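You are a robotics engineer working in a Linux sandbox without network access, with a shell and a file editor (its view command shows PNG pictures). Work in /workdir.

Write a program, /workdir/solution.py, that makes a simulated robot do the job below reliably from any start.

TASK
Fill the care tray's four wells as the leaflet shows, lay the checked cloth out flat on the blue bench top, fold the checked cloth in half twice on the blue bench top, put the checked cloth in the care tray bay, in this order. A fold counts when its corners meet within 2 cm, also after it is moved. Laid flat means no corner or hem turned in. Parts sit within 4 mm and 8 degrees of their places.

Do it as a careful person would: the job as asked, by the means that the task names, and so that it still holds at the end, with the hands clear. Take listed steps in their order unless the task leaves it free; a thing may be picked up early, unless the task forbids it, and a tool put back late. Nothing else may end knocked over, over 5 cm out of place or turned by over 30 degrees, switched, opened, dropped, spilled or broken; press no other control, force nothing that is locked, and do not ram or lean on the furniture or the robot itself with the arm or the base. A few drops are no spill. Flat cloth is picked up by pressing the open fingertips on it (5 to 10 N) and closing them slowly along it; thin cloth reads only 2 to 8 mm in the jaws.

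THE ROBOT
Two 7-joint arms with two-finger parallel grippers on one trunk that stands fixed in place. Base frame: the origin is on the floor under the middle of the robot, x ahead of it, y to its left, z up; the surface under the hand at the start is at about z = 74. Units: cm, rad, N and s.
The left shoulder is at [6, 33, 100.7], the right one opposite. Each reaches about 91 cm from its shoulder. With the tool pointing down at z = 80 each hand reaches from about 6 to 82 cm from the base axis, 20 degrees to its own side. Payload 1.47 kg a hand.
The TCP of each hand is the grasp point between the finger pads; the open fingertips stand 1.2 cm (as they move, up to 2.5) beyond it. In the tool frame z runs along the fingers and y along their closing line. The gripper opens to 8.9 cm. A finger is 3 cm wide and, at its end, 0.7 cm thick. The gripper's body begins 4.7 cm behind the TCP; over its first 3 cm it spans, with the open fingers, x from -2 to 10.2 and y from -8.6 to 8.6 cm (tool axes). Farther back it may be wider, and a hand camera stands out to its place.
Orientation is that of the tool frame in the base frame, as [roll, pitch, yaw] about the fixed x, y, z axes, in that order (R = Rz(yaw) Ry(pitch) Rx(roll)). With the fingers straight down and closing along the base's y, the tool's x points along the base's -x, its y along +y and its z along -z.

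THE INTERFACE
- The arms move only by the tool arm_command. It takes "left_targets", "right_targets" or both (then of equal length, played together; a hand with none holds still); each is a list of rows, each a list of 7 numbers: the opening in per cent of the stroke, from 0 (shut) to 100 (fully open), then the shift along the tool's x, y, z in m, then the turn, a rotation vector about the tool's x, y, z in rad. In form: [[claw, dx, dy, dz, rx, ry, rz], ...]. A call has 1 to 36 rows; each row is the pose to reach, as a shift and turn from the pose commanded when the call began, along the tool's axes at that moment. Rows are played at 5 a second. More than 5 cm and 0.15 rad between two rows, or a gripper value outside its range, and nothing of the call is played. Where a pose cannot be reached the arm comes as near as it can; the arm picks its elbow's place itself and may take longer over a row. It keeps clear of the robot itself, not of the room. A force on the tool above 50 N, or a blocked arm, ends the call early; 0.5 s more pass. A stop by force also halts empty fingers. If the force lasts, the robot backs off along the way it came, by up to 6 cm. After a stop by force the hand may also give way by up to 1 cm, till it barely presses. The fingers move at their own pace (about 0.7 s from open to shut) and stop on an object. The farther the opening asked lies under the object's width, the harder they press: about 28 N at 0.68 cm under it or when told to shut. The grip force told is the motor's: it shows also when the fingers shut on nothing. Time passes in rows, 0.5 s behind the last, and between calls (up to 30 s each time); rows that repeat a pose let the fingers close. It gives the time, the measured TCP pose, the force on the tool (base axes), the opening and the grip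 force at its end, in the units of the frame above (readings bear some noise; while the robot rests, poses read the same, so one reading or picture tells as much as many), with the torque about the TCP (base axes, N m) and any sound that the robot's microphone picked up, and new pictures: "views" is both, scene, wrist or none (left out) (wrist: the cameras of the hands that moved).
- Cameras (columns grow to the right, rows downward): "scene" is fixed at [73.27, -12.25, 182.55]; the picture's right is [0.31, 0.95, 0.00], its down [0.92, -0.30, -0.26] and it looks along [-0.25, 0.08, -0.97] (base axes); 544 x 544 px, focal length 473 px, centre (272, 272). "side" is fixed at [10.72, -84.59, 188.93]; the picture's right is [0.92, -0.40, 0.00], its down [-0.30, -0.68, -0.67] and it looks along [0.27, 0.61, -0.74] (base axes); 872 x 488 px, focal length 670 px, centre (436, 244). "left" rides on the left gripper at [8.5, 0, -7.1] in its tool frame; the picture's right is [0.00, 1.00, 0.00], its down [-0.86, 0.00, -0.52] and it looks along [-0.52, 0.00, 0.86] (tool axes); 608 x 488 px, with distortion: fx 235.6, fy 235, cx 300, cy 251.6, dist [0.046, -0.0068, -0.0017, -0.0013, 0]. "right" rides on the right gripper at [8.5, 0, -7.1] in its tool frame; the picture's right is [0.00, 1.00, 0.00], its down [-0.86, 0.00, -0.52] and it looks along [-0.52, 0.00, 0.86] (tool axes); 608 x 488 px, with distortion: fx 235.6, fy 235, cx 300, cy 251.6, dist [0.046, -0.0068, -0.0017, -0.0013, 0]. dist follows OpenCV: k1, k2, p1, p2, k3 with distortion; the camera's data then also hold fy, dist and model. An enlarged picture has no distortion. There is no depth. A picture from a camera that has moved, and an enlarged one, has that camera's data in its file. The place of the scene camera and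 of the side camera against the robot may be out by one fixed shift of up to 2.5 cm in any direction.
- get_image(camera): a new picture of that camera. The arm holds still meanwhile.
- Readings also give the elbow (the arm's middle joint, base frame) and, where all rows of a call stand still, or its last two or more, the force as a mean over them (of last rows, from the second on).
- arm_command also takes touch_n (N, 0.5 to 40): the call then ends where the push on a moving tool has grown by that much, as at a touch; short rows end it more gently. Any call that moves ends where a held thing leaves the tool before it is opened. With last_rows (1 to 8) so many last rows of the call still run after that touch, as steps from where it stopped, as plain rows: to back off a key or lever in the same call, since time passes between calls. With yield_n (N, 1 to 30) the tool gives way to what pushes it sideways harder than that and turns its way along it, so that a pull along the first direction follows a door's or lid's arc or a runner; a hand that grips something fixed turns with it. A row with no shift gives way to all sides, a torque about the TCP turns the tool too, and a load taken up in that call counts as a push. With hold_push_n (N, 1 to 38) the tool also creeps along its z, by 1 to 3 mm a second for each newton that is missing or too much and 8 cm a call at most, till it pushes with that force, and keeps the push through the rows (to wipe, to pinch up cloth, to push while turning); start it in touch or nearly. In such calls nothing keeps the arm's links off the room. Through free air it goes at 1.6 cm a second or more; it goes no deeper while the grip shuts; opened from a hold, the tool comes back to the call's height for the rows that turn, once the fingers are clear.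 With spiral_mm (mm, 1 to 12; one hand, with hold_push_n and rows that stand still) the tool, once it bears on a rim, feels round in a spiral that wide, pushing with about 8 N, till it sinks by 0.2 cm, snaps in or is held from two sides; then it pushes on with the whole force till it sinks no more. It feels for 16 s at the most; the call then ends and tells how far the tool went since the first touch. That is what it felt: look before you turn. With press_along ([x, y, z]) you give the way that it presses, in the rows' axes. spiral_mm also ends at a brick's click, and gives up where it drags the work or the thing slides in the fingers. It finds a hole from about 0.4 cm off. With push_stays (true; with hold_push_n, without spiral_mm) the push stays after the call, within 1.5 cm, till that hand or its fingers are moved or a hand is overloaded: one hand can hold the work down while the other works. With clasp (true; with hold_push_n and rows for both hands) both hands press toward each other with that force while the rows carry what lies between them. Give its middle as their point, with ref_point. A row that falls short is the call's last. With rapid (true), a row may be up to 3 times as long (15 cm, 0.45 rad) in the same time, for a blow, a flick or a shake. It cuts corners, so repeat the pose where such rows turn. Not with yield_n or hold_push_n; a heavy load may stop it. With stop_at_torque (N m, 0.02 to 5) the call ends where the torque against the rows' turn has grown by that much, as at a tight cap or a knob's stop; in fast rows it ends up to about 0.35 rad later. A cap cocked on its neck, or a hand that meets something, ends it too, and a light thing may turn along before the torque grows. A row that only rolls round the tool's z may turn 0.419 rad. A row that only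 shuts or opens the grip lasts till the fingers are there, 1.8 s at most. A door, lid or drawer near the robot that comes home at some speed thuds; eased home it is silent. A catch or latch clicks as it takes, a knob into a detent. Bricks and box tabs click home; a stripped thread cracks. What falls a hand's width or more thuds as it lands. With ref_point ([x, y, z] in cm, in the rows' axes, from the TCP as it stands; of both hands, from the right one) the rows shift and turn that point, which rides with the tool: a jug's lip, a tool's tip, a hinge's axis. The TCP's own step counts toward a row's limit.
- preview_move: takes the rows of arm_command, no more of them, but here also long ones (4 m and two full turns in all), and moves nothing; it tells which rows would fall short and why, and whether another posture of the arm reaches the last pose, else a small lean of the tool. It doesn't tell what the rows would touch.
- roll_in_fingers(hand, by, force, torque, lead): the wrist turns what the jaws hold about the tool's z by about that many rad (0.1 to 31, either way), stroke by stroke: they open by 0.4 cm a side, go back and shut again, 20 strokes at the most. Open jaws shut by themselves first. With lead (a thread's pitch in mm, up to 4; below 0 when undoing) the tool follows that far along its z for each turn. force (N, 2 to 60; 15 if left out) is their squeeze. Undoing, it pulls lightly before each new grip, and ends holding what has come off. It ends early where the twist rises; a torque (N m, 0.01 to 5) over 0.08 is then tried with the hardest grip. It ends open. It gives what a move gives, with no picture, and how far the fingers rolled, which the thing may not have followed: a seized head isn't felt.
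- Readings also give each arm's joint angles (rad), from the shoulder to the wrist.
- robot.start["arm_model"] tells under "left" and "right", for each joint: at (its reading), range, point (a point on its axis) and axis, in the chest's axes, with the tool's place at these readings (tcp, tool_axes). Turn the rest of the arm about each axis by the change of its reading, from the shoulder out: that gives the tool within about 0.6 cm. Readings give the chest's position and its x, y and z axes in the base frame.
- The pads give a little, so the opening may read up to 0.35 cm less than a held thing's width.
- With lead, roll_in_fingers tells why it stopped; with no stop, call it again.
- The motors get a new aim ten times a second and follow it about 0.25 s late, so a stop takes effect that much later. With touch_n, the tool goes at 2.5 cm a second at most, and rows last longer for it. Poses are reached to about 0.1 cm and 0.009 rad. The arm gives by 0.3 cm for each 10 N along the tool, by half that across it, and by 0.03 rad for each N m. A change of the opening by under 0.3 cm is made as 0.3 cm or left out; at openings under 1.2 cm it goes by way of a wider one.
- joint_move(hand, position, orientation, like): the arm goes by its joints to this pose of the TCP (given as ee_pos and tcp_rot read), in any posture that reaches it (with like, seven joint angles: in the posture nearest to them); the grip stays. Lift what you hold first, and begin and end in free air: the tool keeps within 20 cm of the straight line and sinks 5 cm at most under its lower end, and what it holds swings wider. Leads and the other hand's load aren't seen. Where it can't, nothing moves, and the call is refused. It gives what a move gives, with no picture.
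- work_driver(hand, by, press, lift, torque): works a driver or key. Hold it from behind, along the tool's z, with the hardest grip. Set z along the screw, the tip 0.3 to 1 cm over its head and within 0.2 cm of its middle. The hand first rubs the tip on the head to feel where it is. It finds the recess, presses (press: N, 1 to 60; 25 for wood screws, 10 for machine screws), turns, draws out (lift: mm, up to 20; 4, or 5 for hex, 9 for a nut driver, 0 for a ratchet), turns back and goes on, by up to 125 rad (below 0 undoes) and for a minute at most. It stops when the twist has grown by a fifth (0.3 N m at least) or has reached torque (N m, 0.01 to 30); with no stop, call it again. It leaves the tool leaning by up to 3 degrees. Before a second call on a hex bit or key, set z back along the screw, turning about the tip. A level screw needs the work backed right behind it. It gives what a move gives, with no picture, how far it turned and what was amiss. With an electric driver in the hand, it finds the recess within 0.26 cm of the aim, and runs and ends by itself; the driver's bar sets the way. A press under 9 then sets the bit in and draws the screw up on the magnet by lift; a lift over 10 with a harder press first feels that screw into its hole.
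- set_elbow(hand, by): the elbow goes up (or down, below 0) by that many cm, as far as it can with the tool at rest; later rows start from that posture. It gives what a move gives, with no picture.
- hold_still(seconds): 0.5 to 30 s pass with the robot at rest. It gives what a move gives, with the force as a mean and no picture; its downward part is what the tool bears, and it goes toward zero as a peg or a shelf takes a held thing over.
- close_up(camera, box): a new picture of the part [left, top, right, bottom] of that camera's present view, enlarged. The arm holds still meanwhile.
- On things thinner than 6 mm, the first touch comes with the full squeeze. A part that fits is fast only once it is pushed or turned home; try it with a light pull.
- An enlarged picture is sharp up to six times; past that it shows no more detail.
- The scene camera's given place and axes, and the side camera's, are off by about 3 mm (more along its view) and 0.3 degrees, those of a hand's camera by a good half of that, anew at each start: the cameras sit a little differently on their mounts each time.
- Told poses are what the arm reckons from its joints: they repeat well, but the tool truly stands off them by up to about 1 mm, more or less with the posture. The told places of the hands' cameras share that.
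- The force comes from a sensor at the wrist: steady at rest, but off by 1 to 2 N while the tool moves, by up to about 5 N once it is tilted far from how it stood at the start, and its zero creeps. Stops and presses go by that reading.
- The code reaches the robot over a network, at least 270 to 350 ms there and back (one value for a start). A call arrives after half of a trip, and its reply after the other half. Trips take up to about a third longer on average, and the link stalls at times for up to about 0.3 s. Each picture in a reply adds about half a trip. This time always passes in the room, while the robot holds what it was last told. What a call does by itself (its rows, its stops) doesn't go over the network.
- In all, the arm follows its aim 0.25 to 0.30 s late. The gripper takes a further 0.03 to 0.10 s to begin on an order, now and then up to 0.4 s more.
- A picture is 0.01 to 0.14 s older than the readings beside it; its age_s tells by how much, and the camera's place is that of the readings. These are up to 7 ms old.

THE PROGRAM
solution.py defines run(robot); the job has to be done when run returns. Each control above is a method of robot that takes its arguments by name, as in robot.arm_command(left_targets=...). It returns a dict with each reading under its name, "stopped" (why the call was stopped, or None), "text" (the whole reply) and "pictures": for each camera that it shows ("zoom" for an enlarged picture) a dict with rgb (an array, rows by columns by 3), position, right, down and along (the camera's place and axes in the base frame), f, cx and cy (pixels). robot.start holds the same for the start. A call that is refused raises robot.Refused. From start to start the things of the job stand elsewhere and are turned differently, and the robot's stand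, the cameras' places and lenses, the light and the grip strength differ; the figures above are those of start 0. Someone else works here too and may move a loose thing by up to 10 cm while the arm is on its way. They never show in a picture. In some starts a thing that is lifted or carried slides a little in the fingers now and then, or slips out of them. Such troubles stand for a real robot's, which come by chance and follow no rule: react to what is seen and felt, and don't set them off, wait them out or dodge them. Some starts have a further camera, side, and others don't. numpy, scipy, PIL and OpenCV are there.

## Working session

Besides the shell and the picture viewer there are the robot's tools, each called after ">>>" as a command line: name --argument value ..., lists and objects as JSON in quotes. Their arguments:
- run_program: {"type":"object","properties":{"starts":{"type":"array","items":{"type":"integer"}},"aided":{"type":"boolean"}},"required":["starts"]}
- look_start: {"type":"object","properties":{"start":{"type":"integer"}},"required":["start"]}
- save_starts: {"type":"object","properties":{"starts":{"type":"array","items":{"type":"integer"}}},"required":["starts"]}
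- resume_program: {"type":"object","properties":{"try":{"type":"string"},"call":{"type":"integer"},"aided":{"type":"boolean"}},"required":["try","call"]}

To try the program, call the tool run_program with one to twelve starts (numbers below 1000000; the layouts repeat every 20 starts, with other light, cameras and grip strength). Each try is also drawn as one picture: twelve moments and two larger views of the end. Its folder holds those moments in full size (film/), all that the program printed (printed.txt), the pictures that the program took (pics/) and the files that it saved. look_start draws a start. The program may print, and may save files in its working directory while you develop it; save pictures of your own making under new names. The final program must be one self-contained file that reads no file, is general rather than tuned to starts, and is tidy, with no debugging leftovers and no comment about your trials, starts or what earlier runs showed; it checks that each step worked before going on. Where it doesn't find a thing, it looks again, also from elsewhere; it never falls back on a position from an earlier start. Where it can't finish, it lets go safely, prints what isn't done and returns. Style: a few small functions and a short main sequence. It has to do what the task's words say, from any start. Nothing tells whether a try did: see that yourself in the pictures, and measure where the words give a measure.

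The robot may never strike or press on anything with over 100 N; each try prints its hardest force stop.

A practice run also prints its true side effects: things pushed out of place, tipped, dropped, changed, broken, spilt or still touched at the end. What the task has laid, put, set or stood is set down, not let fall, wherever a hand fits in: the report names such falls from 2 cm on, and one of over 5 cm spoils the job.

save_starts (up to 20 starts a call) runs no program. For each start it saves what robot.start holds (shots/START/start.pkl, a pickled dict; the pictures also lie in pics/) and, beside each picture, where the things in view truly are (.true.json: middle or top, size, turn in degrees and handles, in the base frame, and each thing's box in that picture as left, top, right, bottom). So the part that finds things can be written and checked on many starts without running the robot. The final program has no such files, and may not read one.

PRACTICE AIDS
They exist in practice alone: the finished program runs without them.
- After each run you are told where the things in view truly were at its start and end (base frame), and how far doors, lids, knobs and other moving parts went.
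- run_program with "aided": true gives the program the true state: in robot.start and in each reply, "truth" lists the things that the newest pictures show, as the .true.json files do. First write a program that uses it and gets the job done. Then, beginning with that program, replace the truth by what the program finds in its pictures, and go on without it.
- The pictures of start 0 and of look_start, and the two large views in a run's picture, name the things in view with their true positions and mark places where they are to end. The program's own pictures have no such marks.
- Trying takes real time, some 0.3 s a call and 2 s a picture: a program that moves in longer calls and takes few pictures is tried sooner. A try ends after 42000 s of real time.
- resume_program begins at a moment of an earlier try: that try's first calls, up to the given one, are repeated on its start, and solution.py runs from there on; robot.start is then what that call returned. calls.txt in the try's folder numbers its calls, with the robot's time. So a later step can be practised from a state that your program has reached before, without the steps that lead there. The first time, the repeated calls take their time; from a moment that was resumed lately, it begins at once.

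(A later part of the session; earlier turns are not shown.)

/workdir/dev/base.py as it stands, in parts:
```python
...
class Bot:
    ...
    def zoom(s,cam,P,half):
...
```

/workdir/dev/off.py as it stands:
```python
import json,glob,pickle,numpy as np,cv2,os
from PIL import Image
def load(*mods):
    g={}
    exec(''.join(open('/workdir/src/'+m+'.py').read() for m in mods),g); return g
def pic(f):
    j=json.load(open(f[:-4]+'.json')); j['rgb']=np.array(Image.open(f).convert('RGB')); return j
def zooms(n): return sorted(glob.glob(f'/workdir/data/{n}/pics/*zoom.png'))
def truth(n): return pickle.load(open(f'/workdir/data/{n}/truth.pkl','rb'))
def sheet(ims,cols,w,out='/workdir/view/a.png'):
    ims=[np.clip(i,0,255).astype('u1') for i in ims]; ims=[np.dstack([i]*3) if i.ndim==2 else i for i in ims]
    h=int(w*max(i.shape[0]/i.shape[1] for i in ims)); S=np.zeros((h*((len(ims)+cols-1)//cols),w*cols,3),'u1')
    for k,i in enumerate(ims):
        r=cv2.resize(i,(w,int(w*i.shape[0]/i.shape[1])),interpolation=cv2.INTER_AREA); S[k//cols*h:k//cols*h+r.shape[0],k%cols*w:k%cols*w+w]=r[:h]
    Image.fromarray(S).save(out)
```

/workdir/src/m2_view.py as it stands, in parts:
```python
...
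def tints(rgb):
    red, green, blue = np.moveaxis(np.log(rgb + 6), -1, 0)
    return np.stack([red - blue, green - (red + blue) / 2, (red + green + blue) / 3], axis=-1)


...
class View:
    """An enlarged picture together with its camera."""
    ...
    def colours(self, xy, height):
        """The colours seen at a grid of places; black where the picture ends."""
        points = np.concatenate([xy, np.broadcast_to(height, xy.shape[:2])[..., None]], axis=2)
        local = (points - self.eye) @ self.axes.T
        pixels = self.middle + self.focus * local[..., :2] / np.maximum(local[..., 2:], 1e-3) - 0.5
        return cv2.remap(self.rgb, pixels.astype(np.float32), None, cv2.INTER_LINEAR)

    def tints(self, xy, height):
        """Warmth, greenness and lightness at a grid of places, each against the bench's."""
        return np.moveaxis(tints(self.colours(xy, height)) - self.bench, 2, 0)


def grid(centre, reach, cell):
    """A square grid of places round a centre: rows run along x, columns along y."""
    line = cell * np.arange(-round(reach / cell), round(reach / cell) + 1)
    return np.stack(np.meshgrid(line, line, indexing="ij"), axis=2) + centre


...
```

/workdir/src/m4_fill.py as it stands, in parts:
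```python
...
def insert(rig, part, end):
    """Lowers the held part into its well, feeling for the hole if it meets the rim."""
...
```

View /workdir/view/a.png

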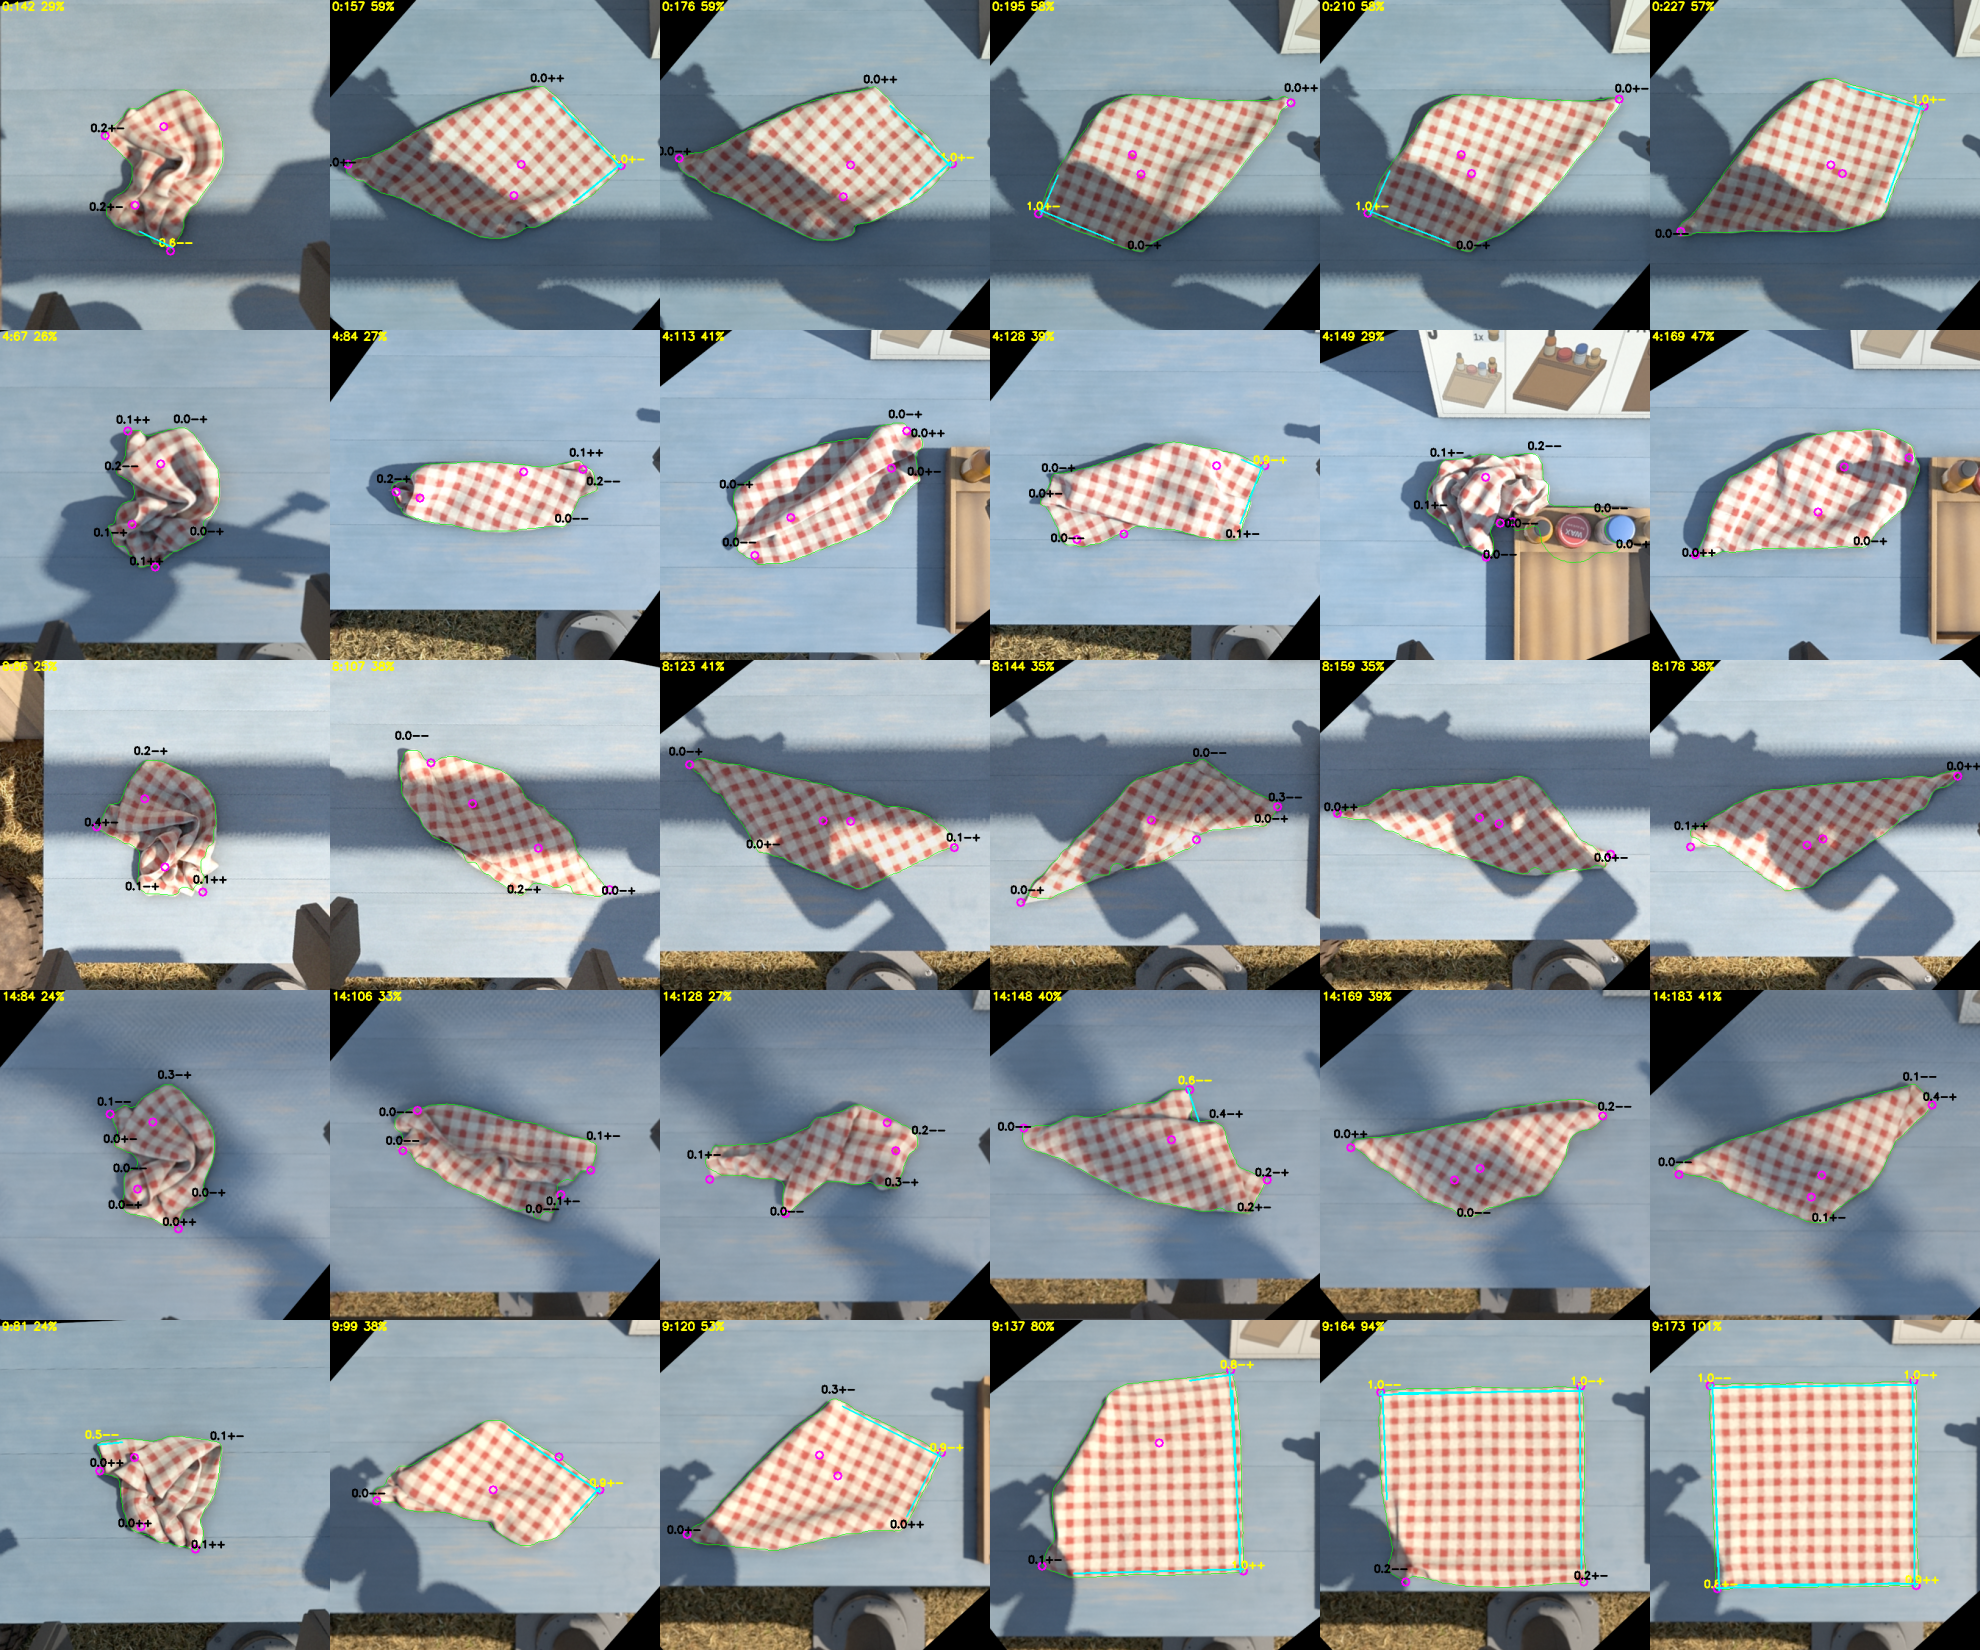

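```bash
cd /workdir && for s in 0 4; do echo == $s; sed -n '/^filled/,$p' runs/038_start$s/log.txt | grep -v preview | cut -c1-190; done; cat runs/038_start4/printed.txt | tail -5 | cut -c1-600
```

```text
== 0
filled 135 322.3 near 17.599999999999998 lens [0.17, 0.06, -0.0] Tray(centre=array([ 36.13333333, -27.13333333]), turn=0) (np.float64(65.73333333333332), np.float64(-5.133333333333329))
LOOK call 142 t 332.0 area 30 true 0.29 [[41.1, 45.5, 74.1], [33.6, 39.7, 74.9], [54.0, 40.8, 74.1], [52.5, 50.4, 74.1]] sides [22.5 16.2 24.2 19.4] gaps [0.5 2.4 3.6 6.8]
  plan merit 1.9 [48.         14.86666667] 90 {'left': [[37.0, 40.0, 9.0], [48.0, -8.0, -90.0], [48.0, 39.0, -90.0]]}
   pinch left [36.7, 40.3, 0.4, 8.6, 0.0, 0.5, 0.0] F [0.8, 0.4, 1.7] open 0.96 ff 25.8 q [-0.2, -0.1, -0.1, 2.8, -0.0, 0.4, -0.1]
   hang t 352.9 corners [[49.5, -9.3, 90.0], [47.7, -6.2, 121.7], [48.9, -8.0, 90.9], [45.2, -13.9, 77.0]] open 0.16 top 121.7
    left [48.1, -8.1, 45.0, -90.0, 0.0, 9.2, -8.9] F [0.2, 0.1, -0.1] open 0.96 ff 24.6 q [0.5, 0.4, 0.5, 0.9, -0.2, 1.6, -0.7]
LAID ['left'] 90
LOOK call 157 t 374.1 area 59 true 0.56 [[48.4, 14.6, 74.1], [48.4, 43.0, 74.1], [43.3, 15.8, 74.1], [48.2, -1.8, 74.1]] sides [40.8 21.4 37.3 21.9] gaps [12.6  2.1  2.5  0.6]
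  plan merit 1.3 [46.          8.86666667] 115 {'right': [[48.0, 1.0, 87.0], [56.0, -12.0, -65.0], [36.0, 31.0, -65.0]]}
   pinch right [48.2, 1.1, 0.1, 87.2, 0.0, -0.0, 0.2] F [-0.3, 0.0, 0.6] open 0.0 ff 22.6 q [0.7, 0.5, -0.1, 1.9, 0.1, 0.7, -0.9]
FAILED ['right'] None
LOOK call 176 t 401.0 area 59 true 0.57 [[48.4, 14.6, 74.1], [49.5, 42.7, 74.1], [43.2, 15.8, 74.1], [48.6, -2.1, 74.1]] sides [40.6 20.4 37.7 22.8] gaps [12.7  2.1  3.1  0.5]
  plan merit 1.1 [47.         14.86666667] 295 {'left': [[48.0, 40.0, 69.0], [37.0, 36.0, -65.0], [57.0, -7.0, -65.0]]}
   pinch left [48.5, 40.2, 0.1, 69.3, 0.0, 0.1, 0.2] F [0.8, -0.3, 2.7] open 0.28 ff 28.6 q [-0.5, 0.3, 0.3, 2.4, -0.2, 0.5, 1.2]
   hang t 424.8 corners [[37.3, 38.6, 90.1], [37.9, 34.4, 120.6], [36.7, 39.5, 92.7], [35.8, 42.4, 78.0]] open 0.14 top 121.2
    left [37.3, 35.7, 45.0, -64.9, 0.0, 0.3, -0.1] F [0.2, 0.0, 0.0] open 0.24 ff 28.2 q [-0.3, -0.4, 0.1, 1.7, 0.1, 1.8, -1.3]
LAID ['left'] 295
LOOK call 195 t 446.0 area 58 true 0.56 [[46.1, 16.2, 74.1], [57.8, -8.4, 75.0], [49.3, 17.6, 74.1], [39.6, 33.0, 74.1]] sides [37.3 23.9 40.5 21.6] gaps [ 3.3  1.1 14.1  1.9]
  plan merit 1.6 [48.         14.86666667] 115 {'left': [[41.0, 30.0, 293.0], [58.0, -6.0, 295.0], [38.0, 37.0, 295.0]]}
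   pinch left [40.8, 30.3, 0.1, -67.1, 0.0, 0.1, -0.1] F [0.8, 0.0, 0.9] open 0.0 ff 22.3 q [-0.0, 0.0, 0.1, 2.7, -0.0, 0.4, -1.1]
FAILED ['left'] None
LOOK call 210 t 472.9 area 59 true 0.56 [[46.1, 16.3, 74.1], [58.3, -7.9, 75.1], [49.2, 18.0, 74.1], [39.6, 33.3, 74.1]] sides [37.6 24.3 40.8 21.3] gaps [ 3.5  1.3 14.5  1.7]
  plan merit 1.5 [48.         14.86666667] 115 {'left': [[57.0, -6.0, -60.0], [58.0, -6.0, 115.0], [38.0, 37.0, 115.0]]}
   pinch left [56.7, -5.7, -0.0, -60.5, 0.0, 0.1, -0.1] F [0.2, -0.3, 1.1] open 0.32 ff 4.2 q [0.0, 1.1, 0.9, 1.4, -0.9, 1.1, 0.0]
   hang t 505.6 corners [[57.4, -8.4, 92.5], [57.2, -4.4, 118.4], [58.4, -9.0, 93.4], [58.4, -13.5, 79.7]] open 0.15 top 121.8
    left [57.8, -5.9, 45.0, 115.2, 0.0, 18.4, -13.6] F [-0.1, -0.3, 0.5] open 0.32 ff 4.6 q [0.2, 0.4, 0.8, 1.0, -0.4, 1.4, 2.8]
LAID ['left'] 115
LOOK call 227 t 523.7 area 58 true 0.55 [[48.1, 13.8, 74.1], [37.2, 38.4, 74.1], [46.7, 11.9, 74.1], [57.7, -1.5, 74.2]] sides [37.6 22.2 40.7 26. ] gaps [ 0.2  3.8  2.6 16.3]
  plan merit 1.5 [48.         14.86666667] 115 {'left': [[56.0, 1.0, -64.0], [58.0, -6.0, 115.0], [38.0, 37.0, 115.0]]}
   pinch left [56.4, 1.1, 0.1, -63.2, 0.0, -0.1, -0.2] F [1.0, -0.3, 2.5] open 0.0 ff 22.7 q [0.2, 0.7, 0.5, 1.7, -0.4, 0.8, -0.3]
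FAILED ['left'] None
TROUBLE the cloth does not lie flat
== 4
filled 60 124.8 near 33.2 lens [0.03, 0.0, -0.0] Tray(centre=array([ 51.45714286, -23.        ]), turn=0) (np.float64(81.05714285714286), np.float64(2.0))
LOOK call 67 t 134.8 area 26 true 0.25 [[52.4, 47.2, 74.1], [45.4, 43.4, 75.5], [62.3, 42.5, 74.1], [67.7, 47.9, 74.4]] sides [22.1 16.2 20.9 14.5] gaps [4.2 4.2 0.4 1.9]
  plan merit 1.9 [52.9275224 19.       ] 90 {'left': [[48.0, 45.0, 345.0], [53.0, -4.0, 270.0], [53.0, 43.0, 270.0]]}
   pinch left [48.2, 44.6, 0.6, -15.4, 0.0, 0.4, -0.2] F [-0.3, -0.4, 3.1] open 0.65 ff 7.4 q [-0.1, 0.3, -0.1, 2.4, 0.1, 0.5, -0.6]
   hang t 160.1 corners [[52.9, -1.7, 103.0], [52.4, -1.3, 120.3], [55.1, -2.2, 92.1], [54.7, -7.3, 84.2]] open 0.12 top 121.0
    left [52.9, -3.9, 44.9, -90.0, 0.0, 11.7, -9.3] F [0.0, 0.1, -0.7] open 0.53 ff 3.3 q [0.4, 0.3, 0.3, 1.0, -0.1, 1.6, -0.8]
LAID ['left'] 90
LOOK call 84 t 181.7 area 28 true 0.27 [[51.3, 41.5, 74.1], [52.3, 45.4, 76.9], [55.6, 24.5, 74.1], [56.0, 14.8, 74.1]] sides [30.6 11.  33.   9.7] gaps [1.7 3.4 1.2 2.7]
  plan merit -0.5 [61.9275224  1.       ] 115 {'right': [[54.0, 15.0, 68.0], [72.0, -20.0, -65.0], [52.0, 23.0, -65.0]]}
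   pinch right [53.9, 15.1, 0.3, 67.4, 0.0, -0.1, 0.2] F [-0.6, 1.2, 3.2] open 1.09 ff 26.0 q [0.8, 1.0, 0.0, 1.2, -0.0, 1.0, -0.4]
   hang t 211.1 corners [[76.2, -20.5, 86.7], [73.9, -25.3, 83.4], [67.3, -19.9, 102.2], [67.2, -14.2, 113.7]] open 0.13 top 121.5
    right [71.6, -19.9, 45.0, -64.8, 0.0, 25.5, 5.1] F [-0.5, 0.5, -0.1] open 1.0 ff 24.6 q [0.4, 0.4, -0.3, 1.0, 0.2, 1.3, 1.3]
LAID ['right'] 115
LOOK call 113 t 231.7 area 41 true 0.4 [[63.2, -2.6, 74.1], [69.3, -5.1, 74.1], [55.1, 13.9, 74.1], [48.9, 19.8, 74.1]] sides [31.5 14.8 32.  15.7] gaps [2.2 4.  1.5 1.9]
  plan merit 1.9 [52.9275224 19.       ] 90 {'left': [[51.0, 20.0, 301.0], [53.0, -4.0, 270.0], [53.0, 43.0, 270.0]]}
   pinch left [51.2, 20.2, 0.4, -58.5, 0.0, 0.2, -0.1] F [0.6, -0.6, 2.1] open 1.16 ff 26.5 q [-0.0, 0.4, 0.3, 2.2, -0.2, 0.6, -0.6]
   STOP call 119 t=250.6 stopped in row 26 (right hand): the force on the tool passed its limit at 55 N (the readin
   hang t 250.6 corners [[58.1, -0.2, 88.9], [58.7, -4.9, 86.0], [47.6, 1.5, 103.8], [56.1, 3.6, 112.8]] open 0.13 top 122.5
    left [54.4, 0.2, 46.7, -86.1, 0.0, 13.9, -7.3] F [0.2, 0.1, -1.4] open 1.12 ff 25.3 q [0.3, 0.3, 0.5, 1.0, -0.2, 1.6, -0.8]
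FAILED ['left'] 90
LOOK call 128 t 270.0 area 40 true 0.39 [[59.1, 17.0, 74.1], [59.1, 9.1, 74.1], [47.9, 32.2, 74.1], [47.0, 39.9, 74.1]] sides [31.9 14.7 35.7 14.6] gaps [1.7 0.7 3.  3.7]
  plan merit -0.5 [61.9275224  1.       ] 115 {'right': [[58.0, 12.0, 110.0], [72.0, -20.0, -65.0], [52.0, 23.0, -65.0]]}
   pinch right [58.1, 12.0, 0.1, 109.9, 0.0, 0.2, 0.4] F [0.0, 0.5, 2.9] open 0.2 ff 28.0 q [0.6, 1.0, 0.1, 1.1, -0.1, 1.0, -1.2]
   STOP call 140 t=294.1 stopped in row 35 (right hand): the held thing left the tool; the commanded pose is now th
   hang t 294.1 corners [[63.9, -9.2, 74.3], [58.3, -6.9, 74.1], [64.1, -11.2, 74.5], [71.4, -6.8, 74.1]] open 0.2 top 80.2
    right [67.2, -9.1, 46.8, -6.4, 0.0, 26.4, 10.6] F [-0.2, -0.1, 0.3] open 0.0 ff 22.9 q [0.4, 0.3, -0.1, 1.1, 0.0, 1.3, 0.5]
FAILED ['right'] 115
LOOK call 149 t 314.4 area 19 true 0.2 [[63.9, -9.2, 74.3], [58.3, -6.9, 74.1], [64.1, -11.2, 74.5], [71.4, -6.8, 74.1]] sides [16.9 14.9 18.8 14.2] gaps [1.  0.7 6.6 1.5]
  plan merit -1.1 [61.9275224  1.       ] 115 {'right': [[61.0, -6.0, 34.0], [72.0, -20.0, -65.0], [52.0, 23.0, -65.0]]}
   pinch right [61.1, -6.1, 0.3, 33.8, 0.0, 0.2, -0.1] F [0.2, 0.3, 2.8] open 0.36 ff 7.9 q [0.4, 0.7, 0.0, 1.6, -0.0, 0.8, -0.1]
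   hang t 342.1 corners [[66.4, -20.6, 96.4], [72.0, -17.7, 118.3], [78.2, -21.8, 94.9], [75.9, -23.4, 84.7]] open 0.14 top 121.9
    right [71.7, -19.8, 45.1, -64.9, 0.0, 25.3, 5.2] F [-0.4, 0.0, 0.3] open 0.36 ff 7.7 q [0.3, 0.4, -0.2, 1.0, 0.1, 1.3, 1.3]
LAID ['right'] 115
LOOK call 169 t 361.3 area 48 true 0.46 [[57.7, 6.7, 74.1], [50.7, 26.8, 74.1], [65.1, 2.4, 74.1], [66.6, -8.2, 74.1]] sides [35.5 18.7 29.7 18.7] gaps [0.1 5.2 2.8 4.4]
  plan merit 1.9 [52.9275224 19.       ] 90 {'left': [[52.0, 24.0, 308.0], [53.0, -4.0, 270.0], [53.0, 43.0, 270.0]]}
   pinch left [52.3, 24.1, 0.1, -51.8, 0.0, 0.2, -0.2] F [0.3, -0.8, 2.1] open 0.44 ff 3.6 q [-0.1, 0.4, 0.3, 2.2, -0.2, 0.6, -0.6]
   hang t 385.4 corners [[52.2, 5.4, 99.7], [54.2, -1.0, 120.5], [56.7, -5.0, 98.2], [53.9, -3.5, 87.6]] open 0.13 top 124.2
    left [53.2, -3.2, 46.7, -89.6, 0.0, 13.8, -10.0] F [-5.1, 16.8, -2.9] open 0.44 ff 3.3 q [0.3, 0.3, 0.5, 1.0, -0.2, 1.6, -0.8]
FAILED ['left'] 90
TROUBLE the cloth does not lie flat
look 113 t=231 area 41 true 0.4 FAILED ['left'] 90
look 128 t=270 area 40 true 0.39 FAILED ['right'] 115
look 149 t=314 area 19 true 0.2 LAID ['right'] 115
look 169 t=361 area 48 true 0.46 FAILED ['left'] 90
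TROUBLE the cloth does not lie flat
```

```bash
cd /workdir && grep -n "" runs/038_start18/log.txt | cut -c1-170 | sed -n '20,75p'
```

```text
20:   measure [ 53.26 -23.21] 0.9
21:   grip right [53.3, -23.2, 1.5, -48.8, 48.4, -0.1, -0.1] F [0.0, -0.2, 0.4] open 4.95 ff 16.0 q [0.5, 0.4, -0.3, 2.2, 0.2, 0.6, 0.9]
22:  way [[53.0, -23.0, 6.0, -49.0], [56.0, -40.0, 6.0, -90.0], [56.0, -40.0, 6.0, -90.0], [48.0, -40.0, 6.0, -90.0]]
23:  TRUE wax tin [-0.12  0.02] foot 77.4 tilt 0 t 63.7
24:   STOP call 30 t=65.9 stopped in row 6 (right hand): the force on the tool changed by as much as was asked; the 
25:   down right [47.6, -40.3, 2.9, -90.2, 48.4, 0.4, -0.2] F [-0.1, -0.1, 0.6] open 4.95 ff 16.8 q [0.4, 0.2, -0.6, 2.4, 0.2, 0.6, 1.3]
26:   measure [ 47.53 -40.32] 0.9
27:  TRUE wax tin [-0.02  0.02] foot 75.4 tilt 0 t 70.1
28:   measure [ 47.52 -46.  ] 0.89
29:   find scouring salt jar (array([ 59.1, -49.6]), 0, None) 0.99
30:   measure [ 59.12 -49.48] 0.77
31:   grip right [59.1, -49.5, 3.0, -87.2, 36.0, -0.1, 0.4] F [-0.3, -0.1, 1.1] open 3.89 ff 18.9 q [0.2, 0.6, -0.5, 1.9, 0.4, 0.8, 0.9]
32:  way [[59.0, -49.0, 7.0, -87.0], [48.0, -46.0, 7.0, -90.0], [48.0, -46.0, 7.0, -90.0], [48.0, -46.0, 7.0, -90.0]]
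33:  TRUE scouring salt jar [-0.02  0.11] foot 77.2 tilt 1 t 84.9
34:   STOP call 43 t=87.1 stopped in row 6 (right hand): the force on the tool changed by as much as was asked; the 
35:   down right [47.5, -46.0, 4.5, -90.0, 36.0, 0.3, -0.4] F [-0.3, -0.1, 1.2] open 3.89 ff 18.4 q [0.4, 0.2, -0.7, 2.4, 0.2, 0.6, 1.1]
36:   measure [ 47.46 -46.07] 0.82
37:  TRUE scouring salt jar [-0.12  0.01] foot 75.4 tilt 0 t 91.2
38:   measure [ 47.5  -51.25] 0.89
39:   find pot brush (array([61.5, -9.1]), 0, None) 1.0
40:   measure [61.51 -9.07] 0.57
41:   grip right [61.5, -9.1, 1.7, -87.1, 41.7, 0.1, 0.0] F [-0.2, 0.2, 0.3] open 4.36 ff 16.2 q [0.7, 0.7, -0.3, 1.6, 0.3, 0.8, 1.8]
42:  way [[62.0, -9.0, 6.0, -87.0], [55.0, -51.0, 6.0, -90.0], [55.0, -51.0, 6.0, -90.0], [47.0, -51.0, 6.0, -90.0]]
43:  TRUE pot brush [0.   0.15] foot 76.7 tilt 2 t 112.6
44:   STOP call 56 t=114.4 stopped in row 5 (right hand): the force on the tool changed by as much as was asked; the 
45:   down right [47.5, -51.2, 3.7, -89.9, 41.7, -0.1, 0.1] F [-0.4, 0.2, 0.6] open 4.36 ff 15.3 q [0.2, 0.3, -0.6, 2.3, 0.3, 0.6, 1.0]
46:   STOP call 57 t=125.1 stopped in row 5 (right hand): it sank and bears again, or is held from two sides; the com
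47:   spiral right [47.4, -51.6, 3.0, -89.5, 41.7, 0.2, -0.3] F [0.4, 0.8, 0.9] open 4.32 ff 14.5 q [0.2, 0.3, -0.6, 2.3, 0.3, 0.6, 0.9]
48:SPIRAL pot brush
49:   measure [ 47.42 -51.57] 0.41
50:  way [[47.0, -52.0, 11.0, -89.0], [62.0, -9.0, 11.0, -87.0], [62.0, -9.0, 11.0, -87.0], [62.0, -9.0, 11.0, -87.0]]
51:   STOP call 64 t=141.2 stopped in row 6 (right hand): the held thing left the tool; the commanded pose is now the
52:RETRY pot brush 142.4
53:  TRUE pot brush [ 47.6 -51.4] foot 75.4 tilt 0 t 142.4
54:   find pot brush (array([ 41.1, -52.1]), 0.6, 180) 0.65
55:   find pot brush (array([50.4, 21.7]), 0, 225) 0.79
56:   find pot brush (array([30.8, -4.9]), 0, 120) 0.8
57:   measure [ 47.59 -51.44] 0.48
58:   find pot brush 0 0
59:RETRY pot brush 180.4
60:  TRUE pot brush [ 47.6 -51.4] foot 75.4 tilt 0 t 180.4
61:   find pot brush (array([50.4, 21.7]), 0, 225) 0.79
62:   find pot brush 0 0
63:   find pot brush 0 0
64:   find pot brush (array([38.8, 21.8]), 0, 315) 0.87
65:   measure [ 47.57 -51.39] 0.48
66:   find pot brush (array([37. , 23.9]), 0, 306) 0.72
67:   find pot brush (array([34.5, 27.1]), 0, 282) 0.83
68:   find pot brush (array([34.6, 27.1]), 0, 282) 0.86
69:RETRY pot brush 241.8
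70:  TRUE pot brush [ 47.6 -51.4] foot 75.4 tilt 0 t 241.8
71:   find pot brush (array([31.1, -5.1]), 0, 120) 0.74
72:   find pot brush 0 0
73:   find pot brush 0 0
74:   find pot brush 0 0
75:   find pot brush (array([51.3, 24.8]), 0, 105) 0.81
```

```bash
cd /workdir && cat dev/e10.py dev/e13.py; sed -n '/^filled/,$p' runs/038_start9/log.txt | cut -c1-230 | sed -n '12,60p'; nproc
```

```text
def pinch(rig,places,opening=45,force=6):
    ok=rig.move({h:[spot(xy,14,yaw,opening),spot(xy,0.5,yaw,opening)] for h,(xy,yaw) in places.items()})
    assert ok
    gs=[opening]*3+list(np.arange(opening-7,14,-7))+[0]*4
    rig.play({h:[spot(xy,0.5,yaw,g) for g in gs] for h,(xy,yaw) in places.items()},hold_push_n=force)
    info(rig,places,'pinch')
    rig.move({h:[rig.shifted(h,up=0.3)] for h in places},rest=2); info(rig,places,'squeezed')
def pair(c,th,w,z,grip=0,lean=(0,0)):
    return {'left':spot(c+w*heading(th),z,th,grip,lean),'right':spot(c-w*heading(th),z,th-180,grip,lean)}
def together(rig,steps,**kw):
    ok=rig.move({h:[s[h] for s in steps] for h in steps[0]},**kw)
    if not ok: print('FAILED MOVE'); info(rig); raise SystemExit
def release(rig,hs,g=30):
    rig.move({h:[rig.shifted(h,grip=g)] for h in hs},rest=1)
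    rig.move({h:[rig.shifted(h,-8*rig.pose(h)[1][:2,2],8)] for h in hs},step=2)
def fold(rig,L,R_,opening,centre,th2,head):
    th=angle_of(L-R_); c=(L+R_)/2; w=length(L-R_)/2; d=heading(head)
    together(rig,[pair(c,th,max(w,14),20,opening)])
    pinch(rig,{'left':(L,th),'right':(R_,th-180)},opening); fz(rig)
    end=centre+7*d
    together(rig,[pair(c,th,w,4),pair(c,th,w,20),pair(end-22*d,th2,w,20),pair(end-22*d,th2,w,17)],step=2.5,rest=3); cc(rig,'hang')
    together(rig,[pair(end-14*d,th2,w,12.5,0,-10*d),pair(end-3*d,th2,w,2.3,0,-25*d),pair(end,th2,w,1.3,0,-25*d)],step=2); cc(rig,'laid')
    release(rig,HANDS)
    rig.move({'left':[spot((45,40),25,40,45)],'right':[spot((45,-15),25,-40,45)]})
    top(rig,'left',centre); info(rig); return cc(rig,'free')
def run(robot):
    rig=Rig(robot); k=cc(rig)
    print(rig.swing('left',spot((48,35),22,60,45)),rig.swing('right',spot((48,-10),22,-60,45))); info(rig)
    L=(k[0]+k[3])/2; R_=(k[1]+k[2])/2; e=unit(L-R_)
    k=fold(rig,L-2*e,R_+2*e,45,np.array([50,21.]),145,235)
    m=k.mean(0); d=heading(235); q=np.array(tr(rig)['corners'])[:,:2]; f=q[np.argsort(q@d)[2:]].mean(0); u=unit(m-f); print(m,f)
    k=fold(rig,m-1.7*u,f+2.0*u,59,np.array([48,14.]),90,180)
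def run(robot):
    rig=Rig(robot); k=cc(rig); h='right'
    rig.swing('left',spot((35,48),25,30,45))
    rig.swing('right',spot((45,5),22,80,45))
    E=np.array([39.6,14.1]); out=heading(180); yaw=90; op=45
    pin=E-3.0*out; lean=-5*out
    S=lambda g,z: spot(pin+out*g/100*STROKE/2,z,yaw,g,lean)
    rig.move({h:[S(op,8),S(op,1.0)]})
    rig.play({h:[S(op,1.0)]*5},hold_push_n=6); info(rig,[h],'press'); fz(rig,[h]); print(rig.now['right_wrist_torque'])
    z=rig.at(h)[2]
    rig.play({h:[S(g,z) for g in [op,38,31,24,17,0,0,0,0]]},hold_push_n=6); info(rig,[h],'pinch'); fz(rig,[h]); cc(rig); print(tr(rig)['corners'])
    g=pin
    rig.move({h:[spot(g,4,yaw,0),spot(g-7*out,15,yaw,0),spot(g-7*out,28,yaw,0)]},step=2.5); cc(rig); info(rig,['right']); rig.call('get_image',camera='right'); rig.call('get_image',camera='left')
    if np.array(tr(rig)['own_corners'])[:,2].min()<80: return
    bay=np.array([33.5,-28]); d=heading(90)
    W=lambda a,z,t=0: spot(bay+a*d,0.6+z,0,0,-t*d)
    rig.move({h:[W(-16,28),W(-16,19)]},step=3,rest=3); cc(rig); rig.call('get_image',camera='scene')
    rig.move({h:[W(-8,13.5),W(4,2.5,15),W(6.5,1.3,20)]},step=2); cc(rig); fz(rig,['right'])
    release(rig,['right'],30)
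    top(rig,'right',bay+[4,0]); cc(rig); print(tr(rig))
   preview left hand would fall short: row 3, 4, 5, 6, 7, 8, 11, 12, 13 (row 3: the arm would meet the other arm; short by 14.9 cm and 0.628 rad; no clear posture reaches the last pose from here; it does with the tool turned by [-
   preview left hand would fall short: row 2, 3, 4, 5, 6, 7, 8, 9, 10, 11, 12, 13 (row 2: the arm would meet the other arm; short by 15.0 cm and 0.297 rad; another posture of the arm reaches the last pose)
   preview left hand would fall short: row 3, 4, 5, 6, 7, 8, 11, 12, 13 (row 3: the arm would meet the other arm; short by 14.9 cm and 0.628 rad; another posture of the arm reaches the last pose)
   preview left hand would fall short: row 3, 4, 5, 6, 7, 8, 12, 13 (row 3: the arm would meet the other arm; short by 14.9 cm and 0.628 rad; no clear posture reaches the last pose from here; it does with the tool turned by [-0.08
   preview every row is in reach
  plan merit 0.6 [50.75718742  7.975     ] 115 {'right': [[53.0, 7.0, 97.0], [60.0, -13.0, -65.0], [41.0, 30.0, -65.0]]}
   pinch right [52.8, 7.0, 0.0, 97.3, 0.0, 0.0, 0.0] F [0.4, 0.7, 1.7] open 0.27 ff 2.8 q [0.7, 0.7, 0.1, 1.6, -0.1, 0.8, -1.0]
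   hang t 250.4 corners [[61.5, -13.4, 90.5], [61.0, -22.0, 77.9], [60.8, -15.4, 90.6], [62.6, -11.4, 117.2]] open 0.17 top 120.0
    right [60.5, -12.9, 45.0, -65.1, 0.0, 11.5, 4.0] F [0.2, 0.2, -0.9] open 0.23 ff 4.1 q [0.5, 0.3, -0.2, 1.0, 0.1, 1.7, 1.4]
LAID ['right'] 115
LOOK call 120 t 269.6 area 53 true 0.51 [[54.3, 9.3, 74.1], [54.7, -10.7, 74.1], [50.9, 6.3, 74.3], [41.3, 31.0, 74.1]] sides [39.  21.5 35.2 26.4] gaps [16.5  1.7  2.2  0.5]
   preview every row is in reach
  plan merit -0.2 [57.75718742  7.975     ] 0 {'left': [[60.0, 7.0, 67.0], [34.0, 16.0, 90.0], [71.0, 16.0, 90.0]], 'right': [[52.0, -8.0, -116.0], [34.0, -0.0, -90.0], [71.0, -0.0, -90.0]]}
   pinch left [59.8, 6.6, 0.2, 66.4, 0.0, -0.1, -0.1] F [0.4, -0.7, 2.9] open 0.62 ff 5.5 q [-0.0, 0.8, 0.6, 1.6, -0.5, 0.9, 1.9]
   pinch right [52.5, -7.8, 0.1, -115.9, 0.0, 0.3, -0.1] F [0.4, 0.5, 2.5] open 0.23 ff 22.7 q [0.5, 0.5, 0.0, 2.0, -0.0, 0.6, 2.5]
   hang t 298.9 corners [[34.9, -1.5, 77.5], [34.9, -1.5, 104.5], [36.0, 12.7, 98.7], [28.4, 22.2, 76.4]] open 0.13 top 107.7
    left [34.3, 16.0, 32.1, 89.7, 0.0, -0.2, -0.2] F [-0.4, -0.6, -0.3] open 0.55 ff 4.4 q [-0.2, -0.6, 0.5, 2.2, 0.3, 1.5, 1.8]
    right [34.2, -0.2, 32.1, -90.0, 0.0, -0.1, -0.4] F [-0.2, 0.5, -0.6] open 0.23 ff 23.1 q [0.6, -0.2, 0.2, 1.9, 0.0, 1.4, 2.4]
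LAID ['left', 'right'] 0
LOOK call 137 t 321.0 area 81 true 0.78 [[43.6, -2.6, 74.6], [76.5, -0.5, 74.1], [64.6, 11.2, 74.1], [44.4, 30.4, 74.1]] sides [32.4 33.1 28.7 30.3] gaps [1.2 0.4 1.  6.5]
   preview left hand would fall short: row 4, 5, 6, 7 (row 4: the arm would meet the other arm; short by 1.0 cm and 0.314 rad; another posture of the arm reaches the last pose) right hand would fall short: row 6, 7 (row 6: the arm
   preview left hand would fall short: row 4, 5, 6, 7, 8, 9 (row 4: the arm would meet the other arm; short by 1.0 cm and 0.314 rad; another posture of the arm reaches the last pose) right hand would fall short: row 6, 7 (row 6: t
   preview left hand would fall short: row 4, 5, 6, 7, 8 (row 4: the arm would meet the other arm; short by 1.0 cm and 0.314 rad; another posture of the arm reaches the last pose) right hand would fall short: row 6, 7 (row 6: the 
   preview left hand would fall short: row 4, 5, 6, 7, 8, 9 (row 4: the arm would meet the other arm; short by 1.0 cm and 0.314 rad; another posture of the arm reaches the last pose) right hand would fall short: row 6, 7 (row 6: t
   preview left hand would fall short: row 4, 5, 6, 7, 8 (row 4: the arm would meet the other arm; short by 1.0 cm and 0.314 rad; another posture of the arm reaches the last pose) right hand would fall short: row 6, 7 (row 6: the 
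   preview left hand would fall short: row 4, 5, 6, 7 (row 4: the arm would meet the other arm; short by 1.1 cm and 0.367 rad; another posture of the arm reaches the last pose) right hand would fall short: row 6, 7, 8 (row 6: the 
   preview left hand would fall short: row 4, 5, 6, 7, 8, 9 (row 4: the arm would meet the other arm; short by 1.1 cm and 0.367 rad; another posture of the arm reaches the last pose) right hand would fall short: row 6, 7, 8, 9 (ro
   preview left hand would fall short: row 4, 5, 6, 7, 8 (row 4: the arm would meet the other arm; short by 1.1 cm and 0.367 rad; another posture of the arm reaches the last pose) right hand would fall short: row 6, 7, 8 (row 6: t
   preview left hand would fall short: row 4, 5, 6, 7, 8, 9 (row 4: the arm would meet the other arm; short by 1.1 cm and 0.367 rad; another posture of the arm reaches the last pose) right hand would fall short: row 6, 7, 8, 9 (ro
   preview left hand would fall short: row 4, 5, 6, 7, 8 (row 4: the arm would meet the other arm; short by 1.1 cm and 0.367 rad; another posture of the arm reaches the last pose) right hand would fall short: row 6, 7, 8, 14, 15, 
   preview every row is in reach
  plan merit 0.6 [51.75718742  9.975     ] 180 {'left': [[46.0, 25.0, 82.0], [75.0, 23.0, 90.0], [38.0, 23.0, 90.0]], 'right': [[47.0, -1.0, 270.0], [75.0, -3.0, 270.0], [38.0, -3.0, 270.0]]}
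   pinch left [45.9, 24.9, 0.2, 82.8, 0.0, 0.2, 0.2] F [0.2, -1.0, 1.2] open 0.51 ff 4.9 q [-0.6, 0.3, 0.7, 2.5, -0.4, 0.5, 1.9]
   pinch right [46.6, -0.7, 0.1, -90.1, 0.0, 0.2, 0.1] F [0.6, 1.3, 2.6] open 0.39 ff 2.8 q [0.6, 0.5, 0.0, 2.1, -0.0, 0.6, 2.3]
   hang t 357.3 corners [[74.5, -4.4, 104.1], [77.5, -4.0, 77.8], [76.1, 27.6, 77.8], [72.6, 25.0, 103.2]] open 0.12 top 107.6
    left [75.3, 23.1, 31.8, 90.1, 0.0, 16.0, -2.1] F [-0.2, -3.1, -0.1] open 0.23 ff 22.8 q [-0.2, 0.7, 0.7, 0.9, -0.5, 1.4, 1.9]
    right [75.2, -3.1, 31.9, -89.9, 0.0, 24.8, 10.8] F [-0.1, 3.3, -0.9] open 0.23 ff 22.7 q [0.4, 0.6, -0.0, 1.0, 0.0, 1.0, 2.0]
LAID ['left', 'right'] 180
LOOK call 164 t 378.9 area 95 true 0.92 [[34.4, -4.3, 74.3], [66.5, -3.8, 74.1], [65.5, 29.0, 74.5], [34.4, 24.9, 74.2]] sides [31.6 33.  34.2 31.4] gaps [0.9 0.9 0.6 1. ]
WIPE
   wipe left [69.2, 28.0, -0.0, 90.8, 45.0, -0.0, -0.0] F [-1.8, -0.7, 4.8] open 4.1 ff 0.4 q [-0.2, 0.8, 0.4, 1.5, -0.4, 0.9, 1.9]
   wipe right [69.7, -2.7, 0.0, -88.9, 45.0, 0.9, 0.2] F [-1.4, 0.8, 4.0] open 4.02 ff 1.1 q [0.5, 1.1, -0.2, 0.9, 0.2, 1.1, 1.9]
LOOK call 173 t 403.4 area 101 true 1.0 [[38.8, -4.4, 74.3], [72.4, -4.0, 74.1], [71.6, 29.4, 74.4], [38.3, 28.2, 74.7]] sides [33.1 33.4 34.1 33.4] gaps [0.1 0.2 0.4 0.3]
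FLAT
2
```

```bash
cd /workdir && ls runs/028_start0/pics | tail -8 && cat > /tmp/a.py <<'EOF'
import sys; sys.path.insert(0,'/workdir/dev')
from t_cloth import *
def mk(d):
    v=View.__new__(View); v.__dict__.update(d); v.rgb=v.rgb.astype(np.float32); return v
f=sorted(glob.glob('/workdir/runs/028_start0/pics/*zoom.png'))[-1]
v1=View(pic(f)); v2=mk(pickle.load(open('/workdir/runs/038_start4/looks.pkl','rb'))[4]['pic'])
ims=[]
for v,c in ((v1,(35,-28)),(v2,(58,-16))):
    P=grid(np.array(c,float),20,0.1); w,g_,l=v.tints(P,0.8)
    ims+=[v.colours(P,0.8)[::-1,::-1],(w*200+40)[::-1,::-1],(128-g_*400)[::-1,::-1],(128+l*90)[::-1,::-1]]
sheet(ims,4,400)
EOF
python /tmp/a.py
```

```text
167_left.json
167_left.png
169_scene.json
169_scene.png
171_zoom.json
171_zoom.png
175_zoom.json
175_zoom.png
```

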